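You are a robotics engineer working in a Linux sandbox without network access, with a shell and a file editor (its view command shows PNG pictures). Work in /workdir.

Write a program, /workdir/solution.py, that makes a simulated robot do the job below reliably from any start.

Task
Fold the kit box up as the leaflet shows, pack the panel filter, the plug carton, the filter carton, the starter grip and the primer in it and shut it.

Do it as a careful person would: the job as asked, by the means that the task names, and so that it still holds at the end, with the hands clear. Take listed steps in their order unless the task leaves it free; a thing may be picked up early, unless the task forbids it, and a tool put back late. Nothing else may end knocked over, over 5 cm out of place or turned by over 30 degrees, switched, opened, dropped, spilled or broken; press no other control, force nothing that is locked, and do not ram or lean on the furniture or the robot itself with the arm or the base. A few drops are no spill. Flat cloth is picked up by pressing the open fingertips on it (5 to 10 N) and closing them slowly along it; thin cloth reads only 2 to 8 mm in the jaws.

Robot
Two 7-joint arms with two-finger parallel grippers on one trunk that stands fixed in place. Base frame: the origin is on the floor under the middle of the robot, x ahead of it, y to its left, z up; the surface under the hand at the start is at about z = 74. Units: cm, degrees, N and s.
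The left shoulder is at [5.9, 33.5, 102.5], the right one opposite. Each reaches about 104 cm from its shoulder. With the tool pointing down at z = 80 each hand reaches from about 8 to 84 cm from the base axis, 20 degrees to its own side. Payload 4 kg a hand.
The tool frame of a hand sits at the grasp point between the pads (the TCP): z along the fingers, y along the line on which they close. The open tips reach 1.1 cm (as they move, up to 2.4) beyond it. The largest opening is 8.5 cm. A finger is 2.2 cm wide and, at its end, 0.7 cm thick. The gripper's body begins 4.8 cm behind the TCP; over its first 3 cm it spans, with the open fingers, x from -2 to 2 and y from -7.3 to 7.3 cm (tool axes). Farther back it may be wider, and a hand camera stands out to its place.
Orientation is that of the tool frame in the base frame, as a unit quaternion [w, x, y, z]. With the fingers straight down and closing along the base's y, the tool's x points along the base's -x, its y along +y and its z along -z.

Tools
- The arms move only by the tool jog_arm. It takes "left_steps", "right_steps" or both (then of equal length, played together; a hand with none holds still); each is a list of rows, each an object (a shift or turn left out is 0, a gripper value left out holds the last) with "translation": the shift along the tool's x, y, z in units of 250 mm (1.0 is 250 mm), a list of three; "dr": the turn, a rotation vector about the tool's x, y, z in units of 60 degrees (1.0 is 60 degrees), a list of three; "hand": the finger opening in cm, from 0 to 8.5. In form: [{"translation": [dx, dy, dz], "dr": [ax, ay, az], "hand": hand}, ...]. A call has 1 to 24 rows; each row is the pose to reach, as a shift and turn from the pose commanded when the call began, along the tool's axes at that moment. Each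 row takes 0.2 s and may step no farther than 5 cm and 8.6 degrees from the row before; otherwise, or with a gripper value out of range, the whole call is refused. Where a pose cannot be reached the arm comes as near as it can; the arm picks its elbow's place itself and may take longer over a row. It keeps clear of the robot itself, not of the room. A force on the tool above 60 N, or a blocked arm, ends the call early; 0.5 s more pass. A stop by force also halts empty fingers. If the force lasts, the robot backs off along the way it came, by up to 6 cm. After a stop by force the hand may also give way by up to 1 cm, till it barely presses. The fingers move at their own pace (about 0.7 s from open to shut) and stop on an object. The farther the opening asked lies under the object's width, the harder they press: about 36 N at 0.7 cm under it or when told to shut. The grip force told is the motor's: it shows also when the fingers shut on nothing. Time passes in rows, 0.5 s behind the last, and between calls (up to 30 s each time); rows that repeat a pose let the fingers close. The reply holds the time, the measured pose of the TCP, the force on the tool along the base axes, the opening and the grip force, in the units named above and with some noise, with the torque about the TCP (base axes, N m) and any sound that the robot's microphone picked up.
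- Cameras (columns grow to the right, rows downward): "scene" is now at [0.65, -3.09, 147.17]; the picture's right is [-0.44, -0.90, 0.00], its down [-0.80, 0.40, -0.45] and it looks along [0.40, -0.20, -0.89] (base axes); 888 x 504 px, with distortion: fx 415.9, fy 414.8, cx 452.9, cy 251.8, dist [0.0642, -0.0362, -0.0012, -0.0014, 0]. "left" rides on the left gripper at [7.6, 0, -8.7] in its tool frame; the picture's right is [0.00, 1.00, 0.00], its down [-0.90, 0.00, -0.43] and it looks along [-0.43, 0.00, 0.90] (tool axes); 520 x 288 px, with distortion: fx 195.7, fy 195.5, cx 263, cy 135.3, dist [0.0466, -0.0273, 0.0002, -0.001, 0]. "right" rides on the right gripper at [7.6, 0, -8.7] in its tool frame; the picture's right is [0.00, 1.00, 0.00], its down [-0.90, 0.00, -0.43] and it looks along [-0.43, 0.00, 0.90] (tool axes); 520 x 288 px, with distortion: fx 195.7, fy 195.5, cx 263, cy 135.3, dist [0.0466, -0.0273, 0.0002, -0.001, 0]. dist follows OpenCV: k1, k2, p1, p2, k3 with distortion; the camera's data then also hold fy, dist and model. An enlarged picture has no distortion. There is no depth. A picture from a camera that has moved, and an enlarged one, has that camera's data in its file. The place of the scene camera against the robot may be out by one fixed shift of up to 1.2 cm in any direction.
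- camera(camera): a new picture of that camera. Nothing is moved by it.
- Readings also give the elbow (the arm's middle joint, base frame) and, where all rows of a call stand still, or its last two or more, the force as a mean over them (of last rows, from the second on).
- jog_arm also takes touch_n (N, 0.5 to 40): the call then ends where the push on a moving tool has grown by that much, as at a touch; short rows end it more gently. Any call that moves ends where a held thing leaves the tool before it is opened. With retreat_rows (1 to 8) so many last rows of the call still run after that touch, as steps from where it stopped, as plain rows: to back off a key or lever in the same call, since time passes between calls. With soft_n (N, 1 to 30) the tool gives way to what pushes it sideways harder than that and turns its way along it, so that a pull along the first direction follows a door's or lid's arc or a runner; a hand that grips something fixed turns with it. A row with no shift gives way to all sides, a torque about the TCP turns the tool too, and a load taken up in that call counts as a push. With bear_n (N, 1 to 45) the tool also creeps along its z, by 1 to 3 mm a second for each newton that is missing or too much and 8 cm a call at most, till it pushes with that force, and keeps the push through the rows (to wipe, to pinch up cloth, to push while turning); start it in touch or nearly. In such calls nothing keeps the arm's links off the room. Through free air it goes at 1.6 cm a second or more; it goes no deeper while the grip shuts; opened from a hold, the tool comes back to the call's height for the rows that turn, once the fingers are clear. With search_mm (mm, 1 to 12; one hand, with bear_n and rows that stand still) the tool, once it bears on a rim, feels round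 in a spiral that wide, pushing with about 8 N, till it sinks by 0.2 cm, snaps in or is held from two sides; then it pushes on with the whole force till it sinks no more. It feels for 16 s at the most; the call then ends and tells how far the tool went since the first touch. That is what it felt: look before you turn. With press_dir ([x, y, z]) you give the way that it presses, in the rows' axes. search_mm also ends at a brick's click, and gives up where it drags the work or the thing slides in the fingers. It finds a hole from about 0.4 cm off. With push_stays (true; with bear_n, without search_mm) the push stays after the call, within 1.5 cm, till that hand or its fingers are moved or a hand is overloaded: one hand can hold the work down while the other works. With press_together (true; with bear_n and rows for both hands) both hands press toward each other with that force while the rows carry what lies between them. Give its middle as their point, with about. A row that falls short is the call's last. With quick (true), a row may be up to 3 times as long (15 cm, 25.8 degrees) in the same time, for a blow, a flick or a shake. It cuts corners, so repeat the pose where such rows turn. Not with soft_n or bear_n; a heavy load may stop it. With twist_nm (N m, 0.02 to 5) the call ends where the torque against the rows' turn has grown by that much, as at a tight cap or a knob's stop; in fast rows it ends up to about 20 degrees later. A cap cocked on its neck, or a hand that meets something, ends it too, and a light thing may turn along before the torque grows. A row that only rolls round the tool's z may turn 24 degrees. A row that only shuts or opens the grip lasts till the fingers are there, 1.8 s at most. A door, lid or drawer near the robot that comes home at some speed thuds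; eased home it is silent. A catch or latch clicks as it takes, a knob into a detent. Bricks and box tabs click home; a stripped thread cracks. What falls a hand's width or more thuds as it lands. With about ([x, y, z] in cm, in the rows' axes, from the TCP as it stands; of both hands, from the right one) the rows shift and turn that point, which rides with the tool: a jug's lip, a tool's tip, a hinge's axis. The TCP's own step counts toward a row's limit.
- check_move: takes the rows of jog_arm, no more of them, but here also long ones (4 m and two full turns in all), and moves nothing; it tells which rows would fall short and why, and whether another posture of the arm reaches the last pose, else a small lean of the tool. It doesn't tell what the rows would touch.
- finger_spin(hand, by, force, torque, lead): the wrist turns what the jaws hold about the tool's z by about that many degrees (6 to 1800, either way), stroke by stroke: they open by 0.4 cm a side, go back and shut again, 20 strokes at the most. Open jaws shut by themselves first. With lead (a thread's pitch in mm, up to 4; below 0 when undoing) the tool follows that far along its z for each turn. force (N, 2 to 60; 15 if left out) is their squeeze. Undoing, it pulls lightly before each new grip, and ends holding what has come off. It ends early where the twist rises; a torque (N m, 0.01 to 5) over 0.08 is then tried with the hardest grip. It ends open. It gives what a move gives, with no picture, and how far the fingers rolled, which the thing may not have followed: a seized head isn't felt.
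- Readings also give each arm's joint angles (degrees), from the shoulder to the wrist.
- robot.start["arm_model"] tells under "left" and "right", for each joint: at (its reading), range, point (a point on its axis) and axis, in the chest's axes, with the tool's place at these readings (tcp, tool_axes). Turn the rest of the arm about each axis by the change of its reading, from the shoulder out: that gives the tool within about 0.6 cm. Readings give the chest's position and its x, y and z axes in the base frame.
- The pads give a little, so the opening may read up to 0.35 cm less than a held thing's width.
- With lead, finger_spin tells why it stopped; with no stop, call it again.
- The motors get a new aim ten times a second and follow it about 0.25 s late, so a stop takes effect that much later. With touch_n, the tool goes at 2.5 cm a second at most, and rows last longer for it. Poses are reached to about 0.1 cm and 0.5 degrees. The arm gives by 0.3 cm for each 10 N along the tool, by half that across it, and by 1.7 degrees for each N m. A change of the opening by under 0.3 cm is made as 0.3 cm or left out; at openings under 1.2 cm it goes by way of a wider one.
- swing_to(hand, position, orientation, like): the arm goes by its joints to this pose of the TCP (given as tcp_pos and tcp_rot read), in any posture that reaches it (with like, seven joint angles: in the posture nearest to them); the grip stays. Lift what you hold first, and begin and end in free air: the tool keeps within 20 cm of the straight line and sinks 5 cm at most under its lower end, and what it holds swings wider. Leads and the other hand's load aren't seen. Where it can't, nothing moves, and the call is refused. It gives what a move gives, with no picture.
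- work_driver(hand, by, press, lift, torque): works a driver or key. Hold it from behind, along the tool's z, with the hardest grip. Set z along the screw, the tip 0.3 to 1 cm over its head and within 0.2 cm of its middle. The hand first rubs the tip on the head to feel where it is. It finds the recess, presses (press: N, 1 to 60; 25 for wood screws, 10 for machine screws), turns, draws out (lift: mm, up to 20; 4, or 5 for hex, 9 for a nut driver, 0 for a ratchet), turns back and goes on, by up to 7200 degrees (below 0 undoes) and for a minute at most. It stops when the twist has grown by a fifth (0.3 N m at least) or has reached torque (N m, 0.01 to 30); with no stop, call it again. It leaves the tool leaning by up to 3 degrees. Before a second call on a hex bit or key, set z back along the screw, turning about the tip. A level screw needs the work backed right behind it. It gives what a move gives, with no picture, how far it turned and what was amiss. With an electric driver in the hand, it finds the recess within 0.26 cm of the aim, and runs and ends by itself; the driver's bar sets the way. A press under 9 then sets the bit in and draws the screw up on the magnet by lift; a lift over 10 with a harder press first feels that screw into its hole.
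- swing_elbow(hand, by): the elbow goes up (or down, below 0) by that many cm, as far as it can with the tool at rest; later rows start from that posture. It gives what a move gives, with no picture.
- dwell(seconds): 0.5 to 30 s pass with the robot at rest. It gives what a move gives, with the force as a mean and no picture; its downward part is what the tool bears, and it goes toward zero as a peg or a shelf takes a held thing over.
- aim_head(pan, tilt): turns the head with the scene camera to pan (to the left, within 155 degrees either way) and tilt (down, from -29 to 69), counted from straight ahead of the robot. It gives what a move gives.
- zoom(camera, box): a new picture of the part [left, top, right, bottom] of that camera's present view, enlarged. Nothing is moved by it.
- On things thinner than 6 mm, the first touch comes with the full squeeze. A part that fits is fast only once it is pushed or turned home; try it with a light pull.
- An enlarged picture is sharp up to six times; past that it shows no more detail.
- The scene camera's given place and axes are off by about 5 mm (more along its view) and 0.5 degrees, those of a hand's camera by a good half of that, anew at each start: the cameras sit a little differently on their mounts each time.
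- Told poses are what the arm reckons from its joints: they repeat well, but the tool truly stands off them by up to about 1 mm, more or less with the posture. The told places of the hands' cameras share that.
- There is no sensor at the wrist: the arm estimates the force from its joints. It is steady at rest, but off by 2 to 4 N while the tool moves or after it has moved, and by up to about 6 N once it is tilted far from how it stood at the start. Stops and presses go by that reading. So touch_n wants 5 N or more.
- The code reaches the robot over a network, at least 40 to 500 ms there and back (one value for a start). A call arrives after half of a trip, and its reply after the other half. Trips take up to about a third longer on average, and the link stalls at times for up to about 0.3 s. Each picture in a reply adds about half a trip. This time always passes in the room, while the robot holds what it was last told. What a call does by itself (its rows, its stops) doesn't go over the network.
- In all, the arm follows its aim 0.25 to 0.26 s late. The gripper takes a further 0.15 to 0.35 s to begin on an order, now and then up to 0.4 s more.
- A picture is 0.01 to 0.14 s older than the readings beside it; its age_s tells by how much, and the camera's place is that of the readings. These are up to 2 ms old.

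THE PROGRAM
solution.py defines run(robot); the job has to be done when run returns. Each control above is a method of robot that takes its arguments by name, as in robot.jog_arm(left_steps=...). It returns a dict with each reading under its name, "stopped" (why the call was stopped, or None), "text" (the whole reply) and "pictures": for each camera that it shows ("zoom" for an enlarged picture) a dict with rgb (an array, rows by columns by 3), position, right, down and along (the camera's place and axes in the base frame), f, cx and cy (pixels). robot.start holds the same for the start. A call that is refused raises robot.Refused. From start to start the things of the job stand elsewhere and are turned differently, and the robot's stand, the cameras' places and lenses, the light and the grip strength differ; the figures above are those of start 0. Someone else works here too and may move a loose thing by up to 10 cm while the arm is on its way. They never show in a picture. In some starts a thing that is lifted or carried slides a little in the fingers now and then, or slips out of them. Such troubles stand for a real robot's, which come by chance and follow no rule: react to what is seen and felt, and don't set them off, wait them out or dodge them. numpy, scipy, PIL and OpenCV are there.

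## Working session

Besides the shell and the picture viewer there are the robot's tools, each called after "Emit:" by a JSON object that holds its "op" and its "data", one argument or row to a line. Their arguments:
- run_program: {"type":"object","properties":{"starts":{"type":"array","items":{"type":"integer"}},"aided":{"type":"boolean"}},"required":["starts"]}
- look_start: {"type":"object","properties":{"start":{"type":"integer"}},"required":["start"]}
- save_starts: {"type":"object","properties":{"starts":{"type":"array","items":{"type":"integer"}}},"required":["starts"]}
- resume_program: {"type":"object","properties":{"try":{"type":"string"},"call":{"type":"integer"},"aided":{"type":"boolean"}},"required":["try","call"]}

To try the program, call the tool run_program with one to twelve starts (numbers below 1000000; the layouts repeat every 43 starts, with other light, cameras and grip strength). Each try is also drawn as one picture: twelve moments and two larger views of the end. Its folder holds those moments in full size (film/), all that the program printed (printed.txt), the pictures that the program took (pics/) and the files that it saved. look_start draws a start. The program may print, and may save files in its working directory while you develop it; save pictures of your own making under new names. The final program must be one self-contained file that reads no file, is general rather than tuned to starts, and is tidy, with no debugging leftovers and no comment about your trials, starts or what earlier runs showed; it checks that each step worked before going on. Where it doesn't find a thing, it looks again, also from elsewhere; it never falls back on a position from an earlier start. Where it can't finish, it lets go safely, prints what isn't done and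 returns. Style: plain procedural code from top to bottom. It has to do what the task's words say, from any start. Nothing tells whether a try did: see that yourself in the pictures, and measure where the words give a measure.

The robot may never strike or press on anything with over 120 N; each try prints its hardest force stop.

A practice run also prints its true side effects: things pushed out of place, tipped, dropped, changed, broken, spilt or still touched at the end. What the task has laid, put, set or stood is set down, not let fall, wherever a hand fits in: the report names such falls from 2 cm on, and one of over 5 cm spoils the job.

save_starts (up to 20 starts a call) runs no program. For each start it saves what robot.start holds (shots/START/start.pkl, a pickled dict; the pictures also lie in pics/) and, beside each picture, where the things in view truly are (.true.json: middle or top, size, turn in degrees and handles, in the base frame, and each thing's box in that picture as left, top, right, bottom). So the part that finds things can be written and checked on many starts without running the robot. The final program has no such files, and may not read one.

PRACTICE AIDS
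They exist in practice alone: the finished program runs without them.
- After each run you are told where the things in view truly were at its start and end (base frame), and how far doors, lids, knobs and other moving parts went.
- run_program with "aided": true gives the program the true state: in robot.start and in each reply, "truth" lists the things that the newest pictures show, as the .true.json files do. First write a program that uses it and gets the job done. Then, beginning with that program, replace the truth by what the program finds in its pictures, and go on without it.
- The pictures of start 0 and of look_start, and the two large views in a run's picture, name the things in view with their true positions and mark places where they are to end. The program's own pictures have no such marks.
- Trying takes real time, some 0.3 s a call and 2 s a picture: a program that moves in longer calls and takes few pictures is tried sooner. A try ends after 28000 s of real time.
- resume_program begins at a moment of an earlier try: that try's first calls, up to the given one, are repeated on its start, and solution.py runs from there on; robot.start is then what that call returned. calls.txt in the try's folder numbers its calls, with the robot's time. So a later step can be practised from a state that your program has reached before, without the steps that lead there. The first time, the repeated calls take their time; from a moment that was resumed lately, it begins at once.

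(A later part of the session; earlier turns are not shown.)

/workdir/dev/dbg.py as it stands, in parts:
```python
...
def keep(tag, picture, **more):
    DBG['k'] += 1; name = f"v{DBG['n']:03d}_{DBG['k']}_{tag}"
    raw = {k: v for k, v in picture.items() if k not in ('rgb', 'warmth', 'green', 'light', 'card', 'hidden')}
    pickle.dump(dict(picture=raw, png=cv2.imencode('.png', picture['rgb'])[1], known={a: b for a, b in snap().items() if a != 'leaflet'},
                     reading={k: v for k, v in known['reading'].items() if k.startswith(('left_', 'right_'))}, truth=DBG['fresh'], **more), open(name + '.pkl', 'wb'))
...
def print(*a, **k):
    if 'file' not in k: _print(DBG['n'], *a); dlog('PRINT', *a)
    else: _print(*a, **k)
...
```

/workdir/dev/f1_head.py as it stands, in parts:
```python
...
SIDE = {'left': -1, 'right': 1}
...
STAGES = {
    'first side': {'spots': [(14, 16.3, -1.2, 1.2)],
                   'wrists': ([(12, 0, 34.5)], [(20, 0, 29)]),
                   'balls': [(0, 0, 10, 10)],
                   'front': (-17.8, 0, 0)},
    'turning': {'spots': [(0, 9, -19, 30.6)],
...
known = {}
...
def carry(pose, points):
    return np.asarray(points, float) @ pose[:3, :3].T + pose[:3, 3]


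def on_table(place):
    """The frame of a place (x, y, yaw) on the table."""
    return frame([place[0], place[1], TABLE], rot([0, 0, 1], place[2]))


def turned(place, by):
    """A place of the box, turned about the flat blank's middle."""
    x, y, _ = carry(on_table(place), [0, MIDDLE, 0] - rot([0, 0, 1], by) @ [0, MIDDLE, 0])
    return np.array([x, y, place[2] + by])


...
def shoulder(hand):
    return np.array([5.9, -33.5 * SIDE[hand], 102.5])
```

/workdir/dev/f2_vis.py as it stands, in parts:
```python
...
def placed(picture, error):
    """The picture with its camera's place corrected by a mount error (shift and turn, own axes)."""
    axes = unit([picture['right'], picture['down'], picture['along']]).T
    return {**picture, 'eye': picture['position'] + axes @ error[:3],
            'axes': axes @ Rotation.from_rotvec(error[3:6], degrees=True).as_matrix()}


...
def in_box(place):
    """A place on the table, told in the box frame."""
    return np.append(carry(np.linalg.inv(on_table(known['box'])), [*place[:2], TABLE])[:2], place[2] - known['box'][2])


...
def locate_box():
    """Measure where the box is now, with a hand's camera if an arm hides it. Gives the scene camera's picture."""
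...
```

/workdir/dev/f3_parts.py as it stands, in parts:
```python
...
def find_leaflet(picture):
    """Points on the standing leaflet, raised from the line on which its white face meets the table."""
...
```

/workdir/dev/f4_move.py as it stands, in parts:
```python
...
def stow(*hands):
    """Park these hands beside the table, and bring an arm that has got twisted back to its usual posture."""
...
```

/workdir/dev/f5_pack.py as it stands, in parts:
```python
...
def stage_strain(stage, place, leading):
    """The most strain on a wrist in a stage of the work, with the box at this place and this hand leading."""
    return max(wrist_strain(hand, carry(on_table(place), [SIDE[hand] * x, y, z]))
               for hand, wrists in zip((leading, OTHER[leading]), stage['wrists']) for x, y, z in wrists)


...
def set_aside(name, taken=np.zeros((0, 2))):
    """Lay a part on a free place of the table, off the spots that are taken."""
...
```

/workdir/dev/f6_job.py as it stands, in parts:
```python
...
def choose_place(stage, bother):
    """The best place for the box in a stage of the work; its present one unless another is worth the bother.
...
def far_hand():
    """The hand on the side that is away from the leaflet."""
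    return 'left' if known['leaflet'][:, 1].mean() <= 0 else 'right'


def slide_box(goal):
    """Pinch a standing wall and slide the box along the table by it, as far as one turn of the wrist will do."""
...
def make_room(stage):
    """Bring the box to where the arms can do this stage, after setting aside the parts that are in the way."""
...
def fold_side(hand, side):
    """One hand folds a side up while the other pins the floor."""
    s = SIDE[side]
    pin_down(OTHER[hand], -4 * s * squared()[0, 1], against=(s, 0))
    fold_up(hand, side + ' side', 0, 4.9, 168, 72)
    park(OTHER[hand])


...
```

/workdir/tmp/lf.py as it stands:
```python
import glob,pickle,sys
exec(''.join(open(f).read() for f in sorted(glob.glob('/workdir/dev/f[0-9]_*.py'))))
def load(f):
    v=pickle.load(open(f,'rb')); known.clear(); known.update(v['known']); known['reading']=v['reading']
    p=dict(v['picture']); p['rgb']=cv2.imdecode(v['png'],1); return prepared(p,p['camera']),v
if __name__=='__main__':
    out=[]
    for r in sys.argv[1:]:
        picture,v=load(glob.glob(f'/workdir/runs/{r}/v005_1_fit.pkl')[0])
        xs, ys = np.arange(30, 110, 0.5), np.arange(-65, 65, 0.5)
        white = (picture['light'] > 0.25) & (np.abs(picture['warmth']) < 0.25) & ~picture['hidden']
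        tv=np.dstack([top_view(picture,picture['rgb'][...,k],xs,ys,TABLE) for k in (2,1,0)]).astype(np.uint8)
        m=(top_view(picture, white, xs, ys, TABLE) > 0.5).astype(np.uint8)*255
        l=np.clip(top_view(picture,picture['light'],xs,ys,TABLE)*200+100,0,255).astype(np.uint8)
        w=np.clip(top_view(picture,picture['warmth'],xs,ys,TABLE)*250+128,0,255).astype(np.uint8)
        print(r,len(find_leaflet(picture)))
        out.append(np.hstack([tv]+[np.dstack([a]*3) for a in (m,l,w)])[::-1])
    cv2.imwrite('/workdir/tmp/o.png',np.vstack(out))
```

```bash
cd /workdir && cat > tmp/lf3.py <<'E'
exec(open('/workdir/tmp/lf.py').read().split("if __name__")[0])
import re
for d in sorted(glob.glob('/workdir/runs/079_*')+glob.glob('/workdir/runs/080_*')+glob.glob('/workdir/runs/084_*')):
    st=pickle.load(open(d+'/states.pkl','rb')); picture,v=load(glob.glob(d+'/v005_1_fit.pkl')[0])
    k=pickle.loads(st['snaps'][25]); new=find_leaflet(placed(picture,k['mounts']['scene'])); old=st['leaflet']
    n=int(d.split('start')[1]); known.update(k); known['parts']={}; known['packed']=[]
    known['parts']={'primer':np.array([30,60.,0])}; known['leaflet']=new
    line=f'{n%43:2d} e{known["edge"]:.0f} '
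    tree=cKDTree(new)
    for stage in ('turning','walls','lid','shutting'):
        if stage=='turning': keep=known['box'].copy(); known['box']=turned(keep,170) if keep[2]<0 and keep[2]>-150 else keep
        p,_,_=choose_place(STAGES[stage],1.5); S=STAGES[stage]
        balls=np.array([(s*x,y,z,r) for x,y,z,r in S['balls'] for s in (-1,1)])
        on=(balls[:,3]-tree.query(carry(on_table(p),balls[:,:3]))[0]).max()
        y,fe,fr=S['front']; near=max(known['edge']+fe-carry(on_table(p),[(-9.7,y,0),(9.7,y,0)])[:,0].min(),fr-carry(on_table(p),[0,y,0])[0])
        line+=f'| {stage[:4]} {np.round(p).astype(int).tolist()} L{on:.1f} S{min(stage_strain(S,p,h) for h in SIDE):.1f} N{near:.1f} '
        known['box']=p if stage!='turning' or not -150<keep[2]<0 else keep
    print(line)
E
python3 tmp/lf3.py
```

```text
14 e28 | turn [55, 8, -80] L-0.4 S0.0 N-10.5 | wall [52, 1, -102] L-7.2 S0.0 N-0.8 | lid [43, -4, -100] L-1.5 S0.0 N-2.8 | shut [44, -4, -100] L-0.6 S0.0 N-0.8 
16 e23 | turn [52, -2, -80] L-0.0 S0.0 N-11.7 | wall [52, 0, -90] L-0.4 S0.0 N-0.2 | lid [43, 4, -80] L-8.2 S0.0 N-2.8 | shut [44, 4, -80] L-15.5 S0.0 N-0.8 
18 e33 | turn [56, 8, -80] L-1.6 S0.0 N-6.8 | wall [54, 6, -100] L-0.5 S0.0 N-1.5 | lid [45, 10, -80] L-5.3 S0.0 N-4.8 | shut [46, 10, -85] L-10.2 S0.0 N-0.6 
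19 e23 | turn [48, 14, -80] L-0.1 S0.0 N-7.7 | wall [53, 12, -100] L-0.1 S0.0 N-1.5 | lid [45, 14, -85] L-1.0 S0.0 N-4.7 | shut [45, 14, -85] L-6.6 S0.0 N-1.7 
 1 e28 | turn [56, 8, -80] L-1.0 S0.0 N-11.8 | wall [52, 8, -80] L-0.9 S0.0 N-0.5 | lid [45, 10, -80] L-5.6 S0.0 N-4.8 | shut [45, 10, -80] L-14.0 S0.0 N-1.8 
 3 e28 | turn [53, 0, -80] L-0.7 S0.0 N-8.8 | wall [54, 2, -100] L-11.6 S0.0 N-2.5 | lid [44, 6, -80] L-8.5 S0.0 N-3.8 | shut [44, 6, -80] L-12.1 S0.0 N-0.8 
 4 e23 | turn [48, 14, -80] L-0.2 S0.0 N-7.7 | wall [52, 14, -95] L-3.6 S0.0 N-0.3 | lid [44, 14, -85] L-0.1 S0.0 N-3.7 | shut [44, 14, -85] L-4.6 S0.0 N-0.7 
 6 e33 | turn [56, 8, -80] L-1.6 S0.0 N-6.8 | wall [53, 2, -100] L-0.1 S0.0 N-0.5 | lid [44, 6, -80] L-4.1 S0.0 N-3.8 | shut [46, 6, -85] L-8.3 S0.0 N-0.6 
 9 e23 | turn [56, 6, -80] L-1.7 S0.0 N-15.7 | wall [52, 0, -80] L-10.1 S0.0 N-0.5 | lid [43, 4, -80] L-9.9 S0.0 N-2.8 | shut [44, 4, -80] L-12.1 S0.0 N-0.8 
11 e28 | turn [56, 14, -80] L-2.0 S0.0 N-11.5 | wall [54, 12, -90] L-7.3 S0.0 N-2.2 | lid [45, 14, -85] L-6.4 S0.0 N-4.7 | shut [45, 14, -85] L-10.7 S0.0 N-1.7 
12 e23 | turn [50, 10, -80] L-0.5 S0.0 N-9.7 | wall [52, 2, -85] L-5.6 S0.0 N-0.3 | lid [44, 6, -80] L-0.2 S0.0 N-3.8 | shut [44, 6, -80] L-3.4 S0.0 N-0.8 
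13 e18 | turn [55, 4, -80] L-0.0 S0.0 N-14.7 | wall [52, 8, -85] L-0.6 S0.0 N-0.3 | lid [45, 10, -80] L-8.1 S0.0 N-4.8 | shut [45, 10, -80] L-11.3 S0.0 N-1.8 
15 e33 | turn [56, 6, -80] L-6.3 S0.0 N-6.8 | wall [52, 6, -85] L-16.3 S0.0 N-0.2 | lid [44, 6, -80] L-13.5 S0.0 N-3.8 | shut [46, 6, -85] L-15.1 S0.0 N-0.6 
17 e28 | turn [56, 6, -80] L-5.9 S0.0 N-11.8 | wall [53, 10, -100] L-13.6 S0.0 N-1.5 | lid [45, 10, -80] L-14.1 S0.0 N-4.8 | shut [45, 10, -80] L-18.9 S0.0 N-1.8 
 0 e28 | turn [54, 2, -80] L-4.8 S0.0 N-9.8 | wall [55, -4, -86] L-2.2 S0.0 N-3.3 | lid [43, -4, -100] L-4.4 S0.0 N-2.8 | shut [44, -4, -100] L-3.2 S0.0 N-0.8 
 2 e28 | turn [56, 14, -80] L-1.2 S0.0 N-11.8 | wall [54, 12, -90] L-0.8 S0.0 N-2.2 | lid [45, 14, -85] L-4.7 S0.0 N-4.7 | shut [45, 14, -85] L-10.0 S0.0 N-1.7 
 5 e24 | turn [49, 14, -80] L-0.3 S0.0 N-8.7 | wall [52, 8, -100] L-0.1 S0.0 N-0.5 | lid [45, 12, -80] L-0.4 S0.0 N-4.8 | shut [45, 12, -80] L-7.1 S0.0 N-1.8 
 7 e23 | turn [56, 12, -80] L-0.4 S0.0 N-15.7 | wall [52, 12, -100] L-7.2 S0.0 N-0.5 | lid [45, 14, -85] L-5.9 S0.0 N-4.7 | shut [45, 14, -85] L-11.3 S0.0 N-1.7 
 8 e23 | turn [56, 6, -80] L-0.2 S0.0 N-15.7 | wall [52, 1, -98] L-8.5 S0.0 N0.1 | lid [43, -4, -100] L-3.2 S0.0 N-2.8 | shut [44, -4, -100] L-2.3 S0.0 N-0.8 
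10 e23 | turn [48, -2, -80] L-0.1 S0.0 N-7.7 | wall [52, 0, -100] L-12.6 S0.0 N-0.5 | lid [43, -4, -100] L-7.7 S0.0 N-2.8 | shut [44, -4, -100] L-5.9 S0.0 N-0.8 
22 e28 | turn [53, 0, -100] L-0.7 S0.0 N-8.8 | wall [53, 0, -100] L-8.9 S0.0 N-1.5 | lid [43, -4, -100] L-4.6 S0.0 N-2.8 | shut [44, -4, -100] L-3.7 S0.0 N-0.8 
23 e28 | turn [52, -4, -80] L-5.8 S0.0 N-7.8 | wall [52, -4, -80] L-12.1 S0.0 N-0.5 | lid [43, -4, -100] L-12.8 S0.0 N-2.8 | shut [44, -4, -100] L-11.7 S0.0 N-0.8 
25 e33 | turn [52, -4, -80] L-0.6 S0.0 N-2.8 | wall [53, -4, -80] L-1.0 S0.0 N-0.5 | lid [43, -4, -100] L-2.0 S0.0 N-2.8 | shut [46, -4, -95] L-1.7 S0.0 N-0.6 
```

```bash
cd /workdir; ./lg 084_start23 36 46 | cut -c1-150; ./lg 080_start96 38 62 | grep -v "   \. "| cut -c1-150; cat > tmp/c.py <<'E'
def custom():
    stow(*SIDE); locate_box()
    slide_box(turned(known['box'], -65))
    make_room('first side')
    fold_side(far_hand(), 'right' if in_box(shoulder(far_hand()))[0] > 0 else 'left')
    make_room('turning')
E
./mk from=084_start23:42:1 with=tmp/c.py
```

```text
36    . fold_up/bend l[6.9, -0.1, 2.1] F[6, 7, 16] w0/31 r[-2.4, 0.1, 0.8] F[-3, -0, 24] w0/29
37    . fold_up/bend l[11.8, 0, 7.1] F[-1, 1, -1] w0/31 r[-2.4, 0.1, 0.8] F[-3, -0, 25] w0/29
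39    . fold_up/park l[24.1, 6, 15.7] F[-0, -1, 1] w0/31 r[-2.4, 0.1, 0.8] F[-3, 0, 24] w0/29
40 LOC [56.9, -7, 67.2] err[-0, 0, 0.1] yaw0.2 | rs=80 rbe=-12
40 ANG right side 80 true 79.6 scene:[80] left:[82]
41    . fold_side/park r[-24, 5.9, 15.5] F[-0, 1, 1] w0/29
42    . stow/park l[49.1, 37.9, 18.6] F[-1, 1, -0] w0/31 r[-48.5, -3.2, 18.8] F[-1, 1, 0] w0/28
44 PART filter carton scene err 0.30 -0.8 tilt 0
44 PART starter grip scene err 0.37 -1 tilt 0
45 LOC [56.7, -7, 67] err[0, 0.1, -0] yaw-0 | 
45 PLACE [56.7, -7, 67] -> [44, -4, -95] [] edge 28.25
46    . slide_box/travel l[10.3, -0.2, 9.4] F[-2, 2, -1] w3.47/0
40 LOC [48.1, 0.8, -105.4] err[0.1, 0, 0.1] yaw0.6 | ls=81 lbe=-21
40 ANG left side 82 true 80.8 scene:[80] left:[82]
44 LOC [48, 0.8, -105.4] err[0.1, 0.1, -0] yaw0.6 | lfe=-21
44 PLACE [48, 0.8, -105.4] -> [52, 0, -100] [] edge 23.25
46 LOC [48, 0.8, -105.4] err[0.1, 0.1, -0] yaw0.6 | ls=81 lbe=-21 lfe=-21
54 LOC [51.9, 0, -100.1] err[0, 0.1, -0] yaw-0.1 | lfe=-21 ls=81 lbe=-21
57 LOC [51.9, -0, -100.2] err[0, 0.1, -0] yaw-0.2 | lfe=-21
57 PLACE [51.9, -0, -100.2] -> [51.9, -0, -100.2] [] edge 23.25
59 LOC [51.9, -0, -100.2] err[0, 0.1, -0] yaw-0.2 | ls=81 lbe=-21 lfe=-21
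```

Emit:
{"op": "resume_program", "data": {
  "try": "runs/084_start23",
  "call": 42,
  "aided": true
}}

```text
start 23: the program ran to its end; ended at 266 s after 77 calls; force stops 0; side effects: none; picture: runs/085_start23/film.png
truly, at the start (base frame, cm): kit box middle [56.9, -7.0, 74.1], turned 67.0 degrees; panel filter middle [65.1, 21.3, 75.0], turned 100.0 degrees; kit box inside top [56.7, -7.0, 74.3], turned 67.0 degrees; plug carton middle [38.8, 24.4, 75.1], turned 124.0 degrees; filter carton middle [51.5, -33.9, 75.1], turned -70.0 degrees; starter grip middle [43.3, -43.2, 74.9], turned -171.0 degrees; primer middle [78.1, 5.2, 75.1], turned -50.0 degrees; kit box right lid wing middle [43.7, 10.6, 74.1], turned to 0.0 degrees (shut 90.0, open 0.0); kit box right back ear middle [52.8, 7.8, 74.1], turned to 0.0 degrees (shut 90.0, open 0.0); kit box left side middle [52.1, -18.2, 74.1], turned to 0.0 degrees (shut 90.0, open 0.0); kit box left back ear middle [43.3, -14.4, 74.1], turned to 0.0 degrees (shut 90.0, open 0.0); kit box left front ear middle [61.0, -22.0, 74.1], turned to -0.0 degrees (shut 90.0, open 0.0); kit box right side middle [61.6, 4.1, 74.1], turned to 0.0 degrees (shut 90.0, open 0.0); kit box lid middle [39.7, 0.3, 74.1], turned to -0.0 degrees (shut 90.0, open 0.0); kit box back wall middle [48.0, -3.2, 74.1], turned to -0.0 degrees (shut 90.0, open 0.0); kit box left lid wing middle [35.0, -9.7, 74.1], turned to 0.0 degrees (shut 90.0, open 0.0)
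truly, at the end (base frame, cm): kit box middle [46.0, -4.1, 74.2], turned -85.0 degrees; panel filter middle [64.2, 30.0, 75.0], turned 99.0 degrees; kit box inside top [46.2, -4.1, 74.3], turned -85.0 degrees; plug carton middle [38.8, 24.4, 75.1], turned 124.0 degrees; filter carton middle [51.5, -33.9, 75.1], turned -70.0 degrees; starter grip middle [43.3, -43.2, 74.9], turned -171.0 degrees; primer middle [78.1, 5.2, 75.1], turned -50.0 degrees; kit box right front ear middle [37.3, -15.6, 76.4], turned to -11.4 degrees (shut 90.0, open 0.0); kit box right side middle [46.9, -14.2, 76.6], turned to 78.8 degrees (shut 90.0, open 0.0)
truly, parts that move: kit box right lid wing turns from 90 (shut) to 0 (open) degrees: 0 at the start, 0 to 0 on the way, 0 at the end; kit box right back ear turns from 90 (shut) to 0 (open) degrees: 0 at the start, -28 to 0 on the way, -11.4 at the end; kit box left side turns from 90 (shut) to 0 (open) degrees: 0 at the start, 0 to 150.9 on the way, 81.9 at the end; kit box left back ear turns from 90 (shut) to 0 (open) degrees: 0 at the start, -41.7 to 0.1 on the way, -27.5 at the end; kit box left front ear turns from 90 (shut) to 0 (open) degrees: -0 at the start, -41.8 to 0.1 on the way, -27.5 at the end; kit box right side turns from 90 (shut) to 0 (open) degrees: 0 at the start, 0 to 147.2 on the way, 78.8 at the end; kit box lid turns from 90 (shut) to 0 (open) degrees: -0 at the start, -0 to -0 on the way, -0 at the end; kit box back wall turns from 90 (shut) to 0 (open) degrees: -0 at the start, -0 to -0 on the way, 0 at the end
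119 end t=264
```

```bash
cd /workdir && ./lg 085 | cut -c1-150; grep -E "pin_down|bend" runs/085_start23/joints.txt | cut -c1-140 | head -14; cat > tmp/c.py <<'E'
def custom():
    make_room('turning')
    stow(*SIDE); locate_box()
    place, in_the_way, taken = choose_place({**STAGES['turning'], 'spots': [(0, 25, -19, 31)]}, 1000)
    while in_the_way:
        set_aside(in_the_way[0], taken)
        place, in_the_way, taken = choose_place({**STAGES['turning'], 'spots': [(0, 25, -19, 31)]}, 1000)
    slide_box(turned(known['box'], -150 - known['box'][2]))
    make_room('first side')
    fold_side(far_hand(), 'right' if in_box(shoulder(far_hand()))[0] > 0 else 'left')
    make_room('turning')
E
./mk from=080_start96:41:1 with=tmp/c.py
```

```text
45 LOC [56.7, -7, 67] err[0, 0.1, -0] yaw-0 | 
47 LOC [56.7, -7, 67] err[0, 0.1, -0] yaw-0 | rs=80 rbe=-12 rfe=-12
56 LOC [51.5, -10.7, 2.6] err[0, 0.1, -0] yaw0.6 | rbe=-12 rs=80
58 PART filter carton scene err 0.31 -0.7 tilt 0
58 PART starter grip scene err 0.33 -1 tilt 0
59 LOC [51.5, -10.7, 2.7] err[0, 0.1, -0] yaw0.7 | rfe=-11
59 PLACE [51.5, -10.7, 2.7] -> [51.5, -10.7, 2.7] [] edge 28.25
61 LOC [51.5, -10.7, 2.7] err[0, 0.1, -0] yaw0.7 | rs=80 rfe=-11 rbe=-12
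67 LOC [51.5, -10.7, 2.7] err[0, 0.1, 0.1] yaw0.7 | rs=80 rfe=-11 rbe=-12
82 LOC [51.5, -10.7, 2.6] err[0, 0.1, 0.1] yaw0.6 | rs=80 rfe=-11 ls=82 rbe=-11 lfe=-28
82 ANG left side 82 true 81.8 scene:[82] left:[82]
85 PART filter carton scene err 0.32 -0.7 tilt 0
85 PART starter grip scene err 0.31 -1 tilt 0
86 LOC [51.2, -10.8, 2.3] err[0.1, 0.1, -0] yaw0.3 | lfe=-28 rfe=-11
86 PLACE [51.2, -10.8, 2.3] -> [46, -4, -85] ['panel filter'] edge 28.25
86 GRASP panel filter ('left', [65.1, 21.5, 76.8], 100, [0, 0, -1], 4.8, 6.6)
88 PART plug carton left err 0.38 0.2 tilt 0
88 GRASP panel filter ('left', [65, 21.3, 76.8], 100, [0, 0, -1], 4.8, 6.6)
94 HELD panel filter True [-0, -0, -0] 0
97   TXT stopped in row 9 (left hand): the force on the tool changed by as much as was asked; the commanded pose now lies on the row's line, as far al
103 PART filter carton scene err 0.32 -0.7 tilt 0
103 PART starter grip scene err 0.31 -1 tilt 0
104 LOC [51.2, -10.8, 2.3] err[0.1, 0.1, -0] yaw0.3 | lfe=-28 rfe=-11
104 PLACE [51.2, -10.8, 2.3] -> [46, -4, -85] [] edge 28.25
107 LOC [51.2, -10.8, 2.3] err[0.1, 0.1, -0] yaw0.3 | ls=82 lbe=-28 lfe=-28 rs=80
116 LOC [46.1, -4, -84.8] err[0.1, 0.1, -0] yaw0.2 | lfe=-28 ls=82 lbe=-28 rs=79
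118 PART filter carton scene err 0.31 -0.6 tilt 0
118 PART starter grip scene err 0.37 -1 tilt 0
119 LOC [46.1, -4, -84.8] err[0.1, 0.1, -0] yaw0.2 | rfe=-11 rs=79
119 PLACE [46.1, -4, -84.8] -> [46.1, -4, -84.8] [] edge 28.25
119 PRINT end t=264
60 pin_down/travel r [56.0, -14.0, 86.0] h267 j[-7.0, 43.0, -16.0, 92.0, -29.0, 49.0, -72.0] e[34.0, -37.0, 133.0]
62 fold_side/pin_down r [56.0, -14.0, 78.0] h267 j[-8.0, 52.0, -18.0, 94.0, -29.0, 39.0, -67.0] e[39.0, -38.0, 128.0]
63 fold_side/pin_down r [56.0, -14.0, 77.0] h267 j[-9.0, 53.0, -18.0, 94.0, -29.0, 38.0, -66.0] e[39.0, -39.0, 128.0]
64 fold_side/pin_down r [56.0, -14.0, 77.0] h267 j[-9.0, 53.0, -19.0, 95.0, -30.0, 37.0, -65.0] e[39.0, -39.0, 128.0]
65 fold_side/pin_down r [56.0, -14.0, 77.0] h267 j[-10.0, 53.0, -19.0, 95.0, -30.0, 36.0, -64.0] e[39.0, -39.0, 128.0]
66 fold_side/pin_down r [56.0, -14.0, 77.0] h267 j[-10.0, 53.0, -19.0, 95.0, -30.0, 36.0, -64.0] e[39.0, -39.0, 128.0]
68 bend/travel l [36.0, -6.0, 84.0] h258 j[59.0, 38.0, 10.0, 93.0, -8.0, 50.0, -124.0] e[20.0, 11.0, 136.0]
69 bend/travel l [36.0, -11.0, 83.0] h272 j[64.0, 43.0, 14.0, 85.0, -12.0, 54.0, -139.0] e[19.0, 7.0, 133.0]
70 fold_up/bend l [36.0, -11.0, 79.0] h273 j[64.0, 46.0, 14.0, 87.0, -13.0, 48.0, -139.0] e[20.0, 6.0, 131.0]
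71 bend/lower l [36.0, -11.0, 77.0] h273 j[64.0, 48.0, 13.0, 88.0, -14.0, 46.0, -138.0] e[20.0, 5.0, 130.0]
72 fold_up/bend l [36.0, -11.0, 77.0] h273 j[64.0, 48.0, 13.0, 88.0, -14.0, 46.0, -138.0] e[20.0, 5.0, 130.0]
73 fold_up/bend l [36.0, -12.0, 76.0] h273 j[64.0, 49.0, 13.0, 88.0, -14.0, 44.0, -138.0] e[20.0, 4.0, 130.0]
74 fold_up/bend l [38.0, -11.0, 79.0] h272 j[62.0, 48.0, 14.0, 83.0, -14.0, 51.0, -136.0] e[21.0, 6.0, 131.0]
75 fold_up/bend l [39.0, -11.0, 81.0] h273 j[61.0, 48.0, 14.0, 81.0, -13.0, 53.0, -136.0] e[22.0, 6.0, 131.0]
```

Emit:
{"op": "resume_program", "data": {
  "try": "runs/080_start96",
  "call": 41,
  "aided": true
}}

```text
start 96: the program ran to its end; ended at 336 s after 119 calls; force stops 0; side effects: none; picture: runs/086_start96/film.png
truly, at the start (base frame, cm): kit box middle [48.0, 0.8, 74.1], turned -106.0 degrees; panel filter middle [47.4, 31.4, 75.0], turned 40.0 degrees; kit box inside top [48.2, 0.8, 74.3], turned -106.0 degrees; plug carton middle [33.7, 25.1, 75.1], turned -148.0 degrees; filter carton middle [34.2, -16.8, 75.1], turned -175.0 degrees; starter grip middle [41.3, -28.7, 74.9], turned -166.0 degrees; primer middle [73.4, 16.4, 75.1], turned 166.0 degrees; kit box right back ear middle [54.0, -13.4, 74.1], turned to 0.0 degrees (shut 90.0, open 0.0); kit box right side middle [44.7, -10.8, 74.1], turned to 0.0 degrees (shut 90.0, open 0.0); kit box right lid wing middle [63.3, -15.0, 74.1], turned to 0.0 degrees (shut 90.0, open 0.0); kit box left front ear middle [41.9, 15.1, 74.1], turned to -0.0 degrees (shut 90.0, open 0.0); kit box left side middle [51.3, 12.5, 74.1], turned to 0.0 degrees (shut 90.0, open 0.0); kit box right front ear middle [35.4, -8.2, 74.1], turned to -0.0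 degrees (shut 90.0, open 0.0); kit box back wall middle [57.3, -1.8, 74.1], turned to -0.0 degrees (shut 90.0, open 0.0); kit box left back ear middle [60.5, 9.9, 74.1], turned to 0.0 degrees (shut 90.0, open 0.0); kit box lid middle [66.1, -4.3, 74.1], turned to -0.0 degrees (shut 90.0, open 0.0)
truly, at the end (base frame, cm): kit box middle [51.0, 3.8, 74.2], turned -100.0 degrees; panel filter middle [47.4, 31.4, 75.0], turned 40.0 degrees; kit box inside top [51.1, 3.8, 74.3], turned -100.0 degrees; plug carton middle [34.1, 38.1, 75.1], turned -148.0 degrees; filter carton middle [34.1, -39.9, 75.1], turned -175.0 degrees; starter grip middle [41.3, -28.7, 74.9], turned -166.0 degrees; primer middle [64.1, 32.1, 75.1], turned 171.0 degrees; kit box left front ear middle [43.6, 16.4, 76.4], turned to -20.6 degrees (shut 90.0, open 0.0); kit box left side middle [52.8, 13.7, 76.6], turned to 80.9 degrees (shut 90.0, open 0.0)
truly, parts that move: kit box right back ear turns from 90 (shut) to 0 (open) degrees: 0 at the start, -37.8 to 0.2 on the way, -25.7 at the end; kit box right side turns from 90 (shut) to 0 (open) degrees: 0 at the start, 0 to 149.8 on the way, 80.7 at the end; kit box right lid wing turns from 90 (shut) to 0 (open) degrees: 0 at the start, 0 to 0 on the way, 0 at the end; kit box left front ear turns from 90 (shut) to 0 (open) degrees: -0 at the start, -35 to -0 on the way, -20.6 at the end; kit box left side turns from 90 (shut) to 0 (open) degrees: 0 at the start, 0 to 149.1 on the way, 80.9 at the end; kit box right front ear turns from 90 (shut) to 0 (open) degrees: -0 at the start, -37.9 to 0.1 on the way, -25.7 at the end; kit box back wall turns from 90 (shut) to 0 (open) degrees: -0 at the start, -0 to 0.1 on the way, -0 at the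 end; kit box left back ear turns from 90 (shut) to 0 (open) degrees: 0 at the start, -35 to 0 on the way, -20.6 at the end
160 end t=333
```

```bash
cd /workdir && cp -r dev /tmp/dev_bak_ctx11b && ./mk tries=5
```

```text
(no output)
```

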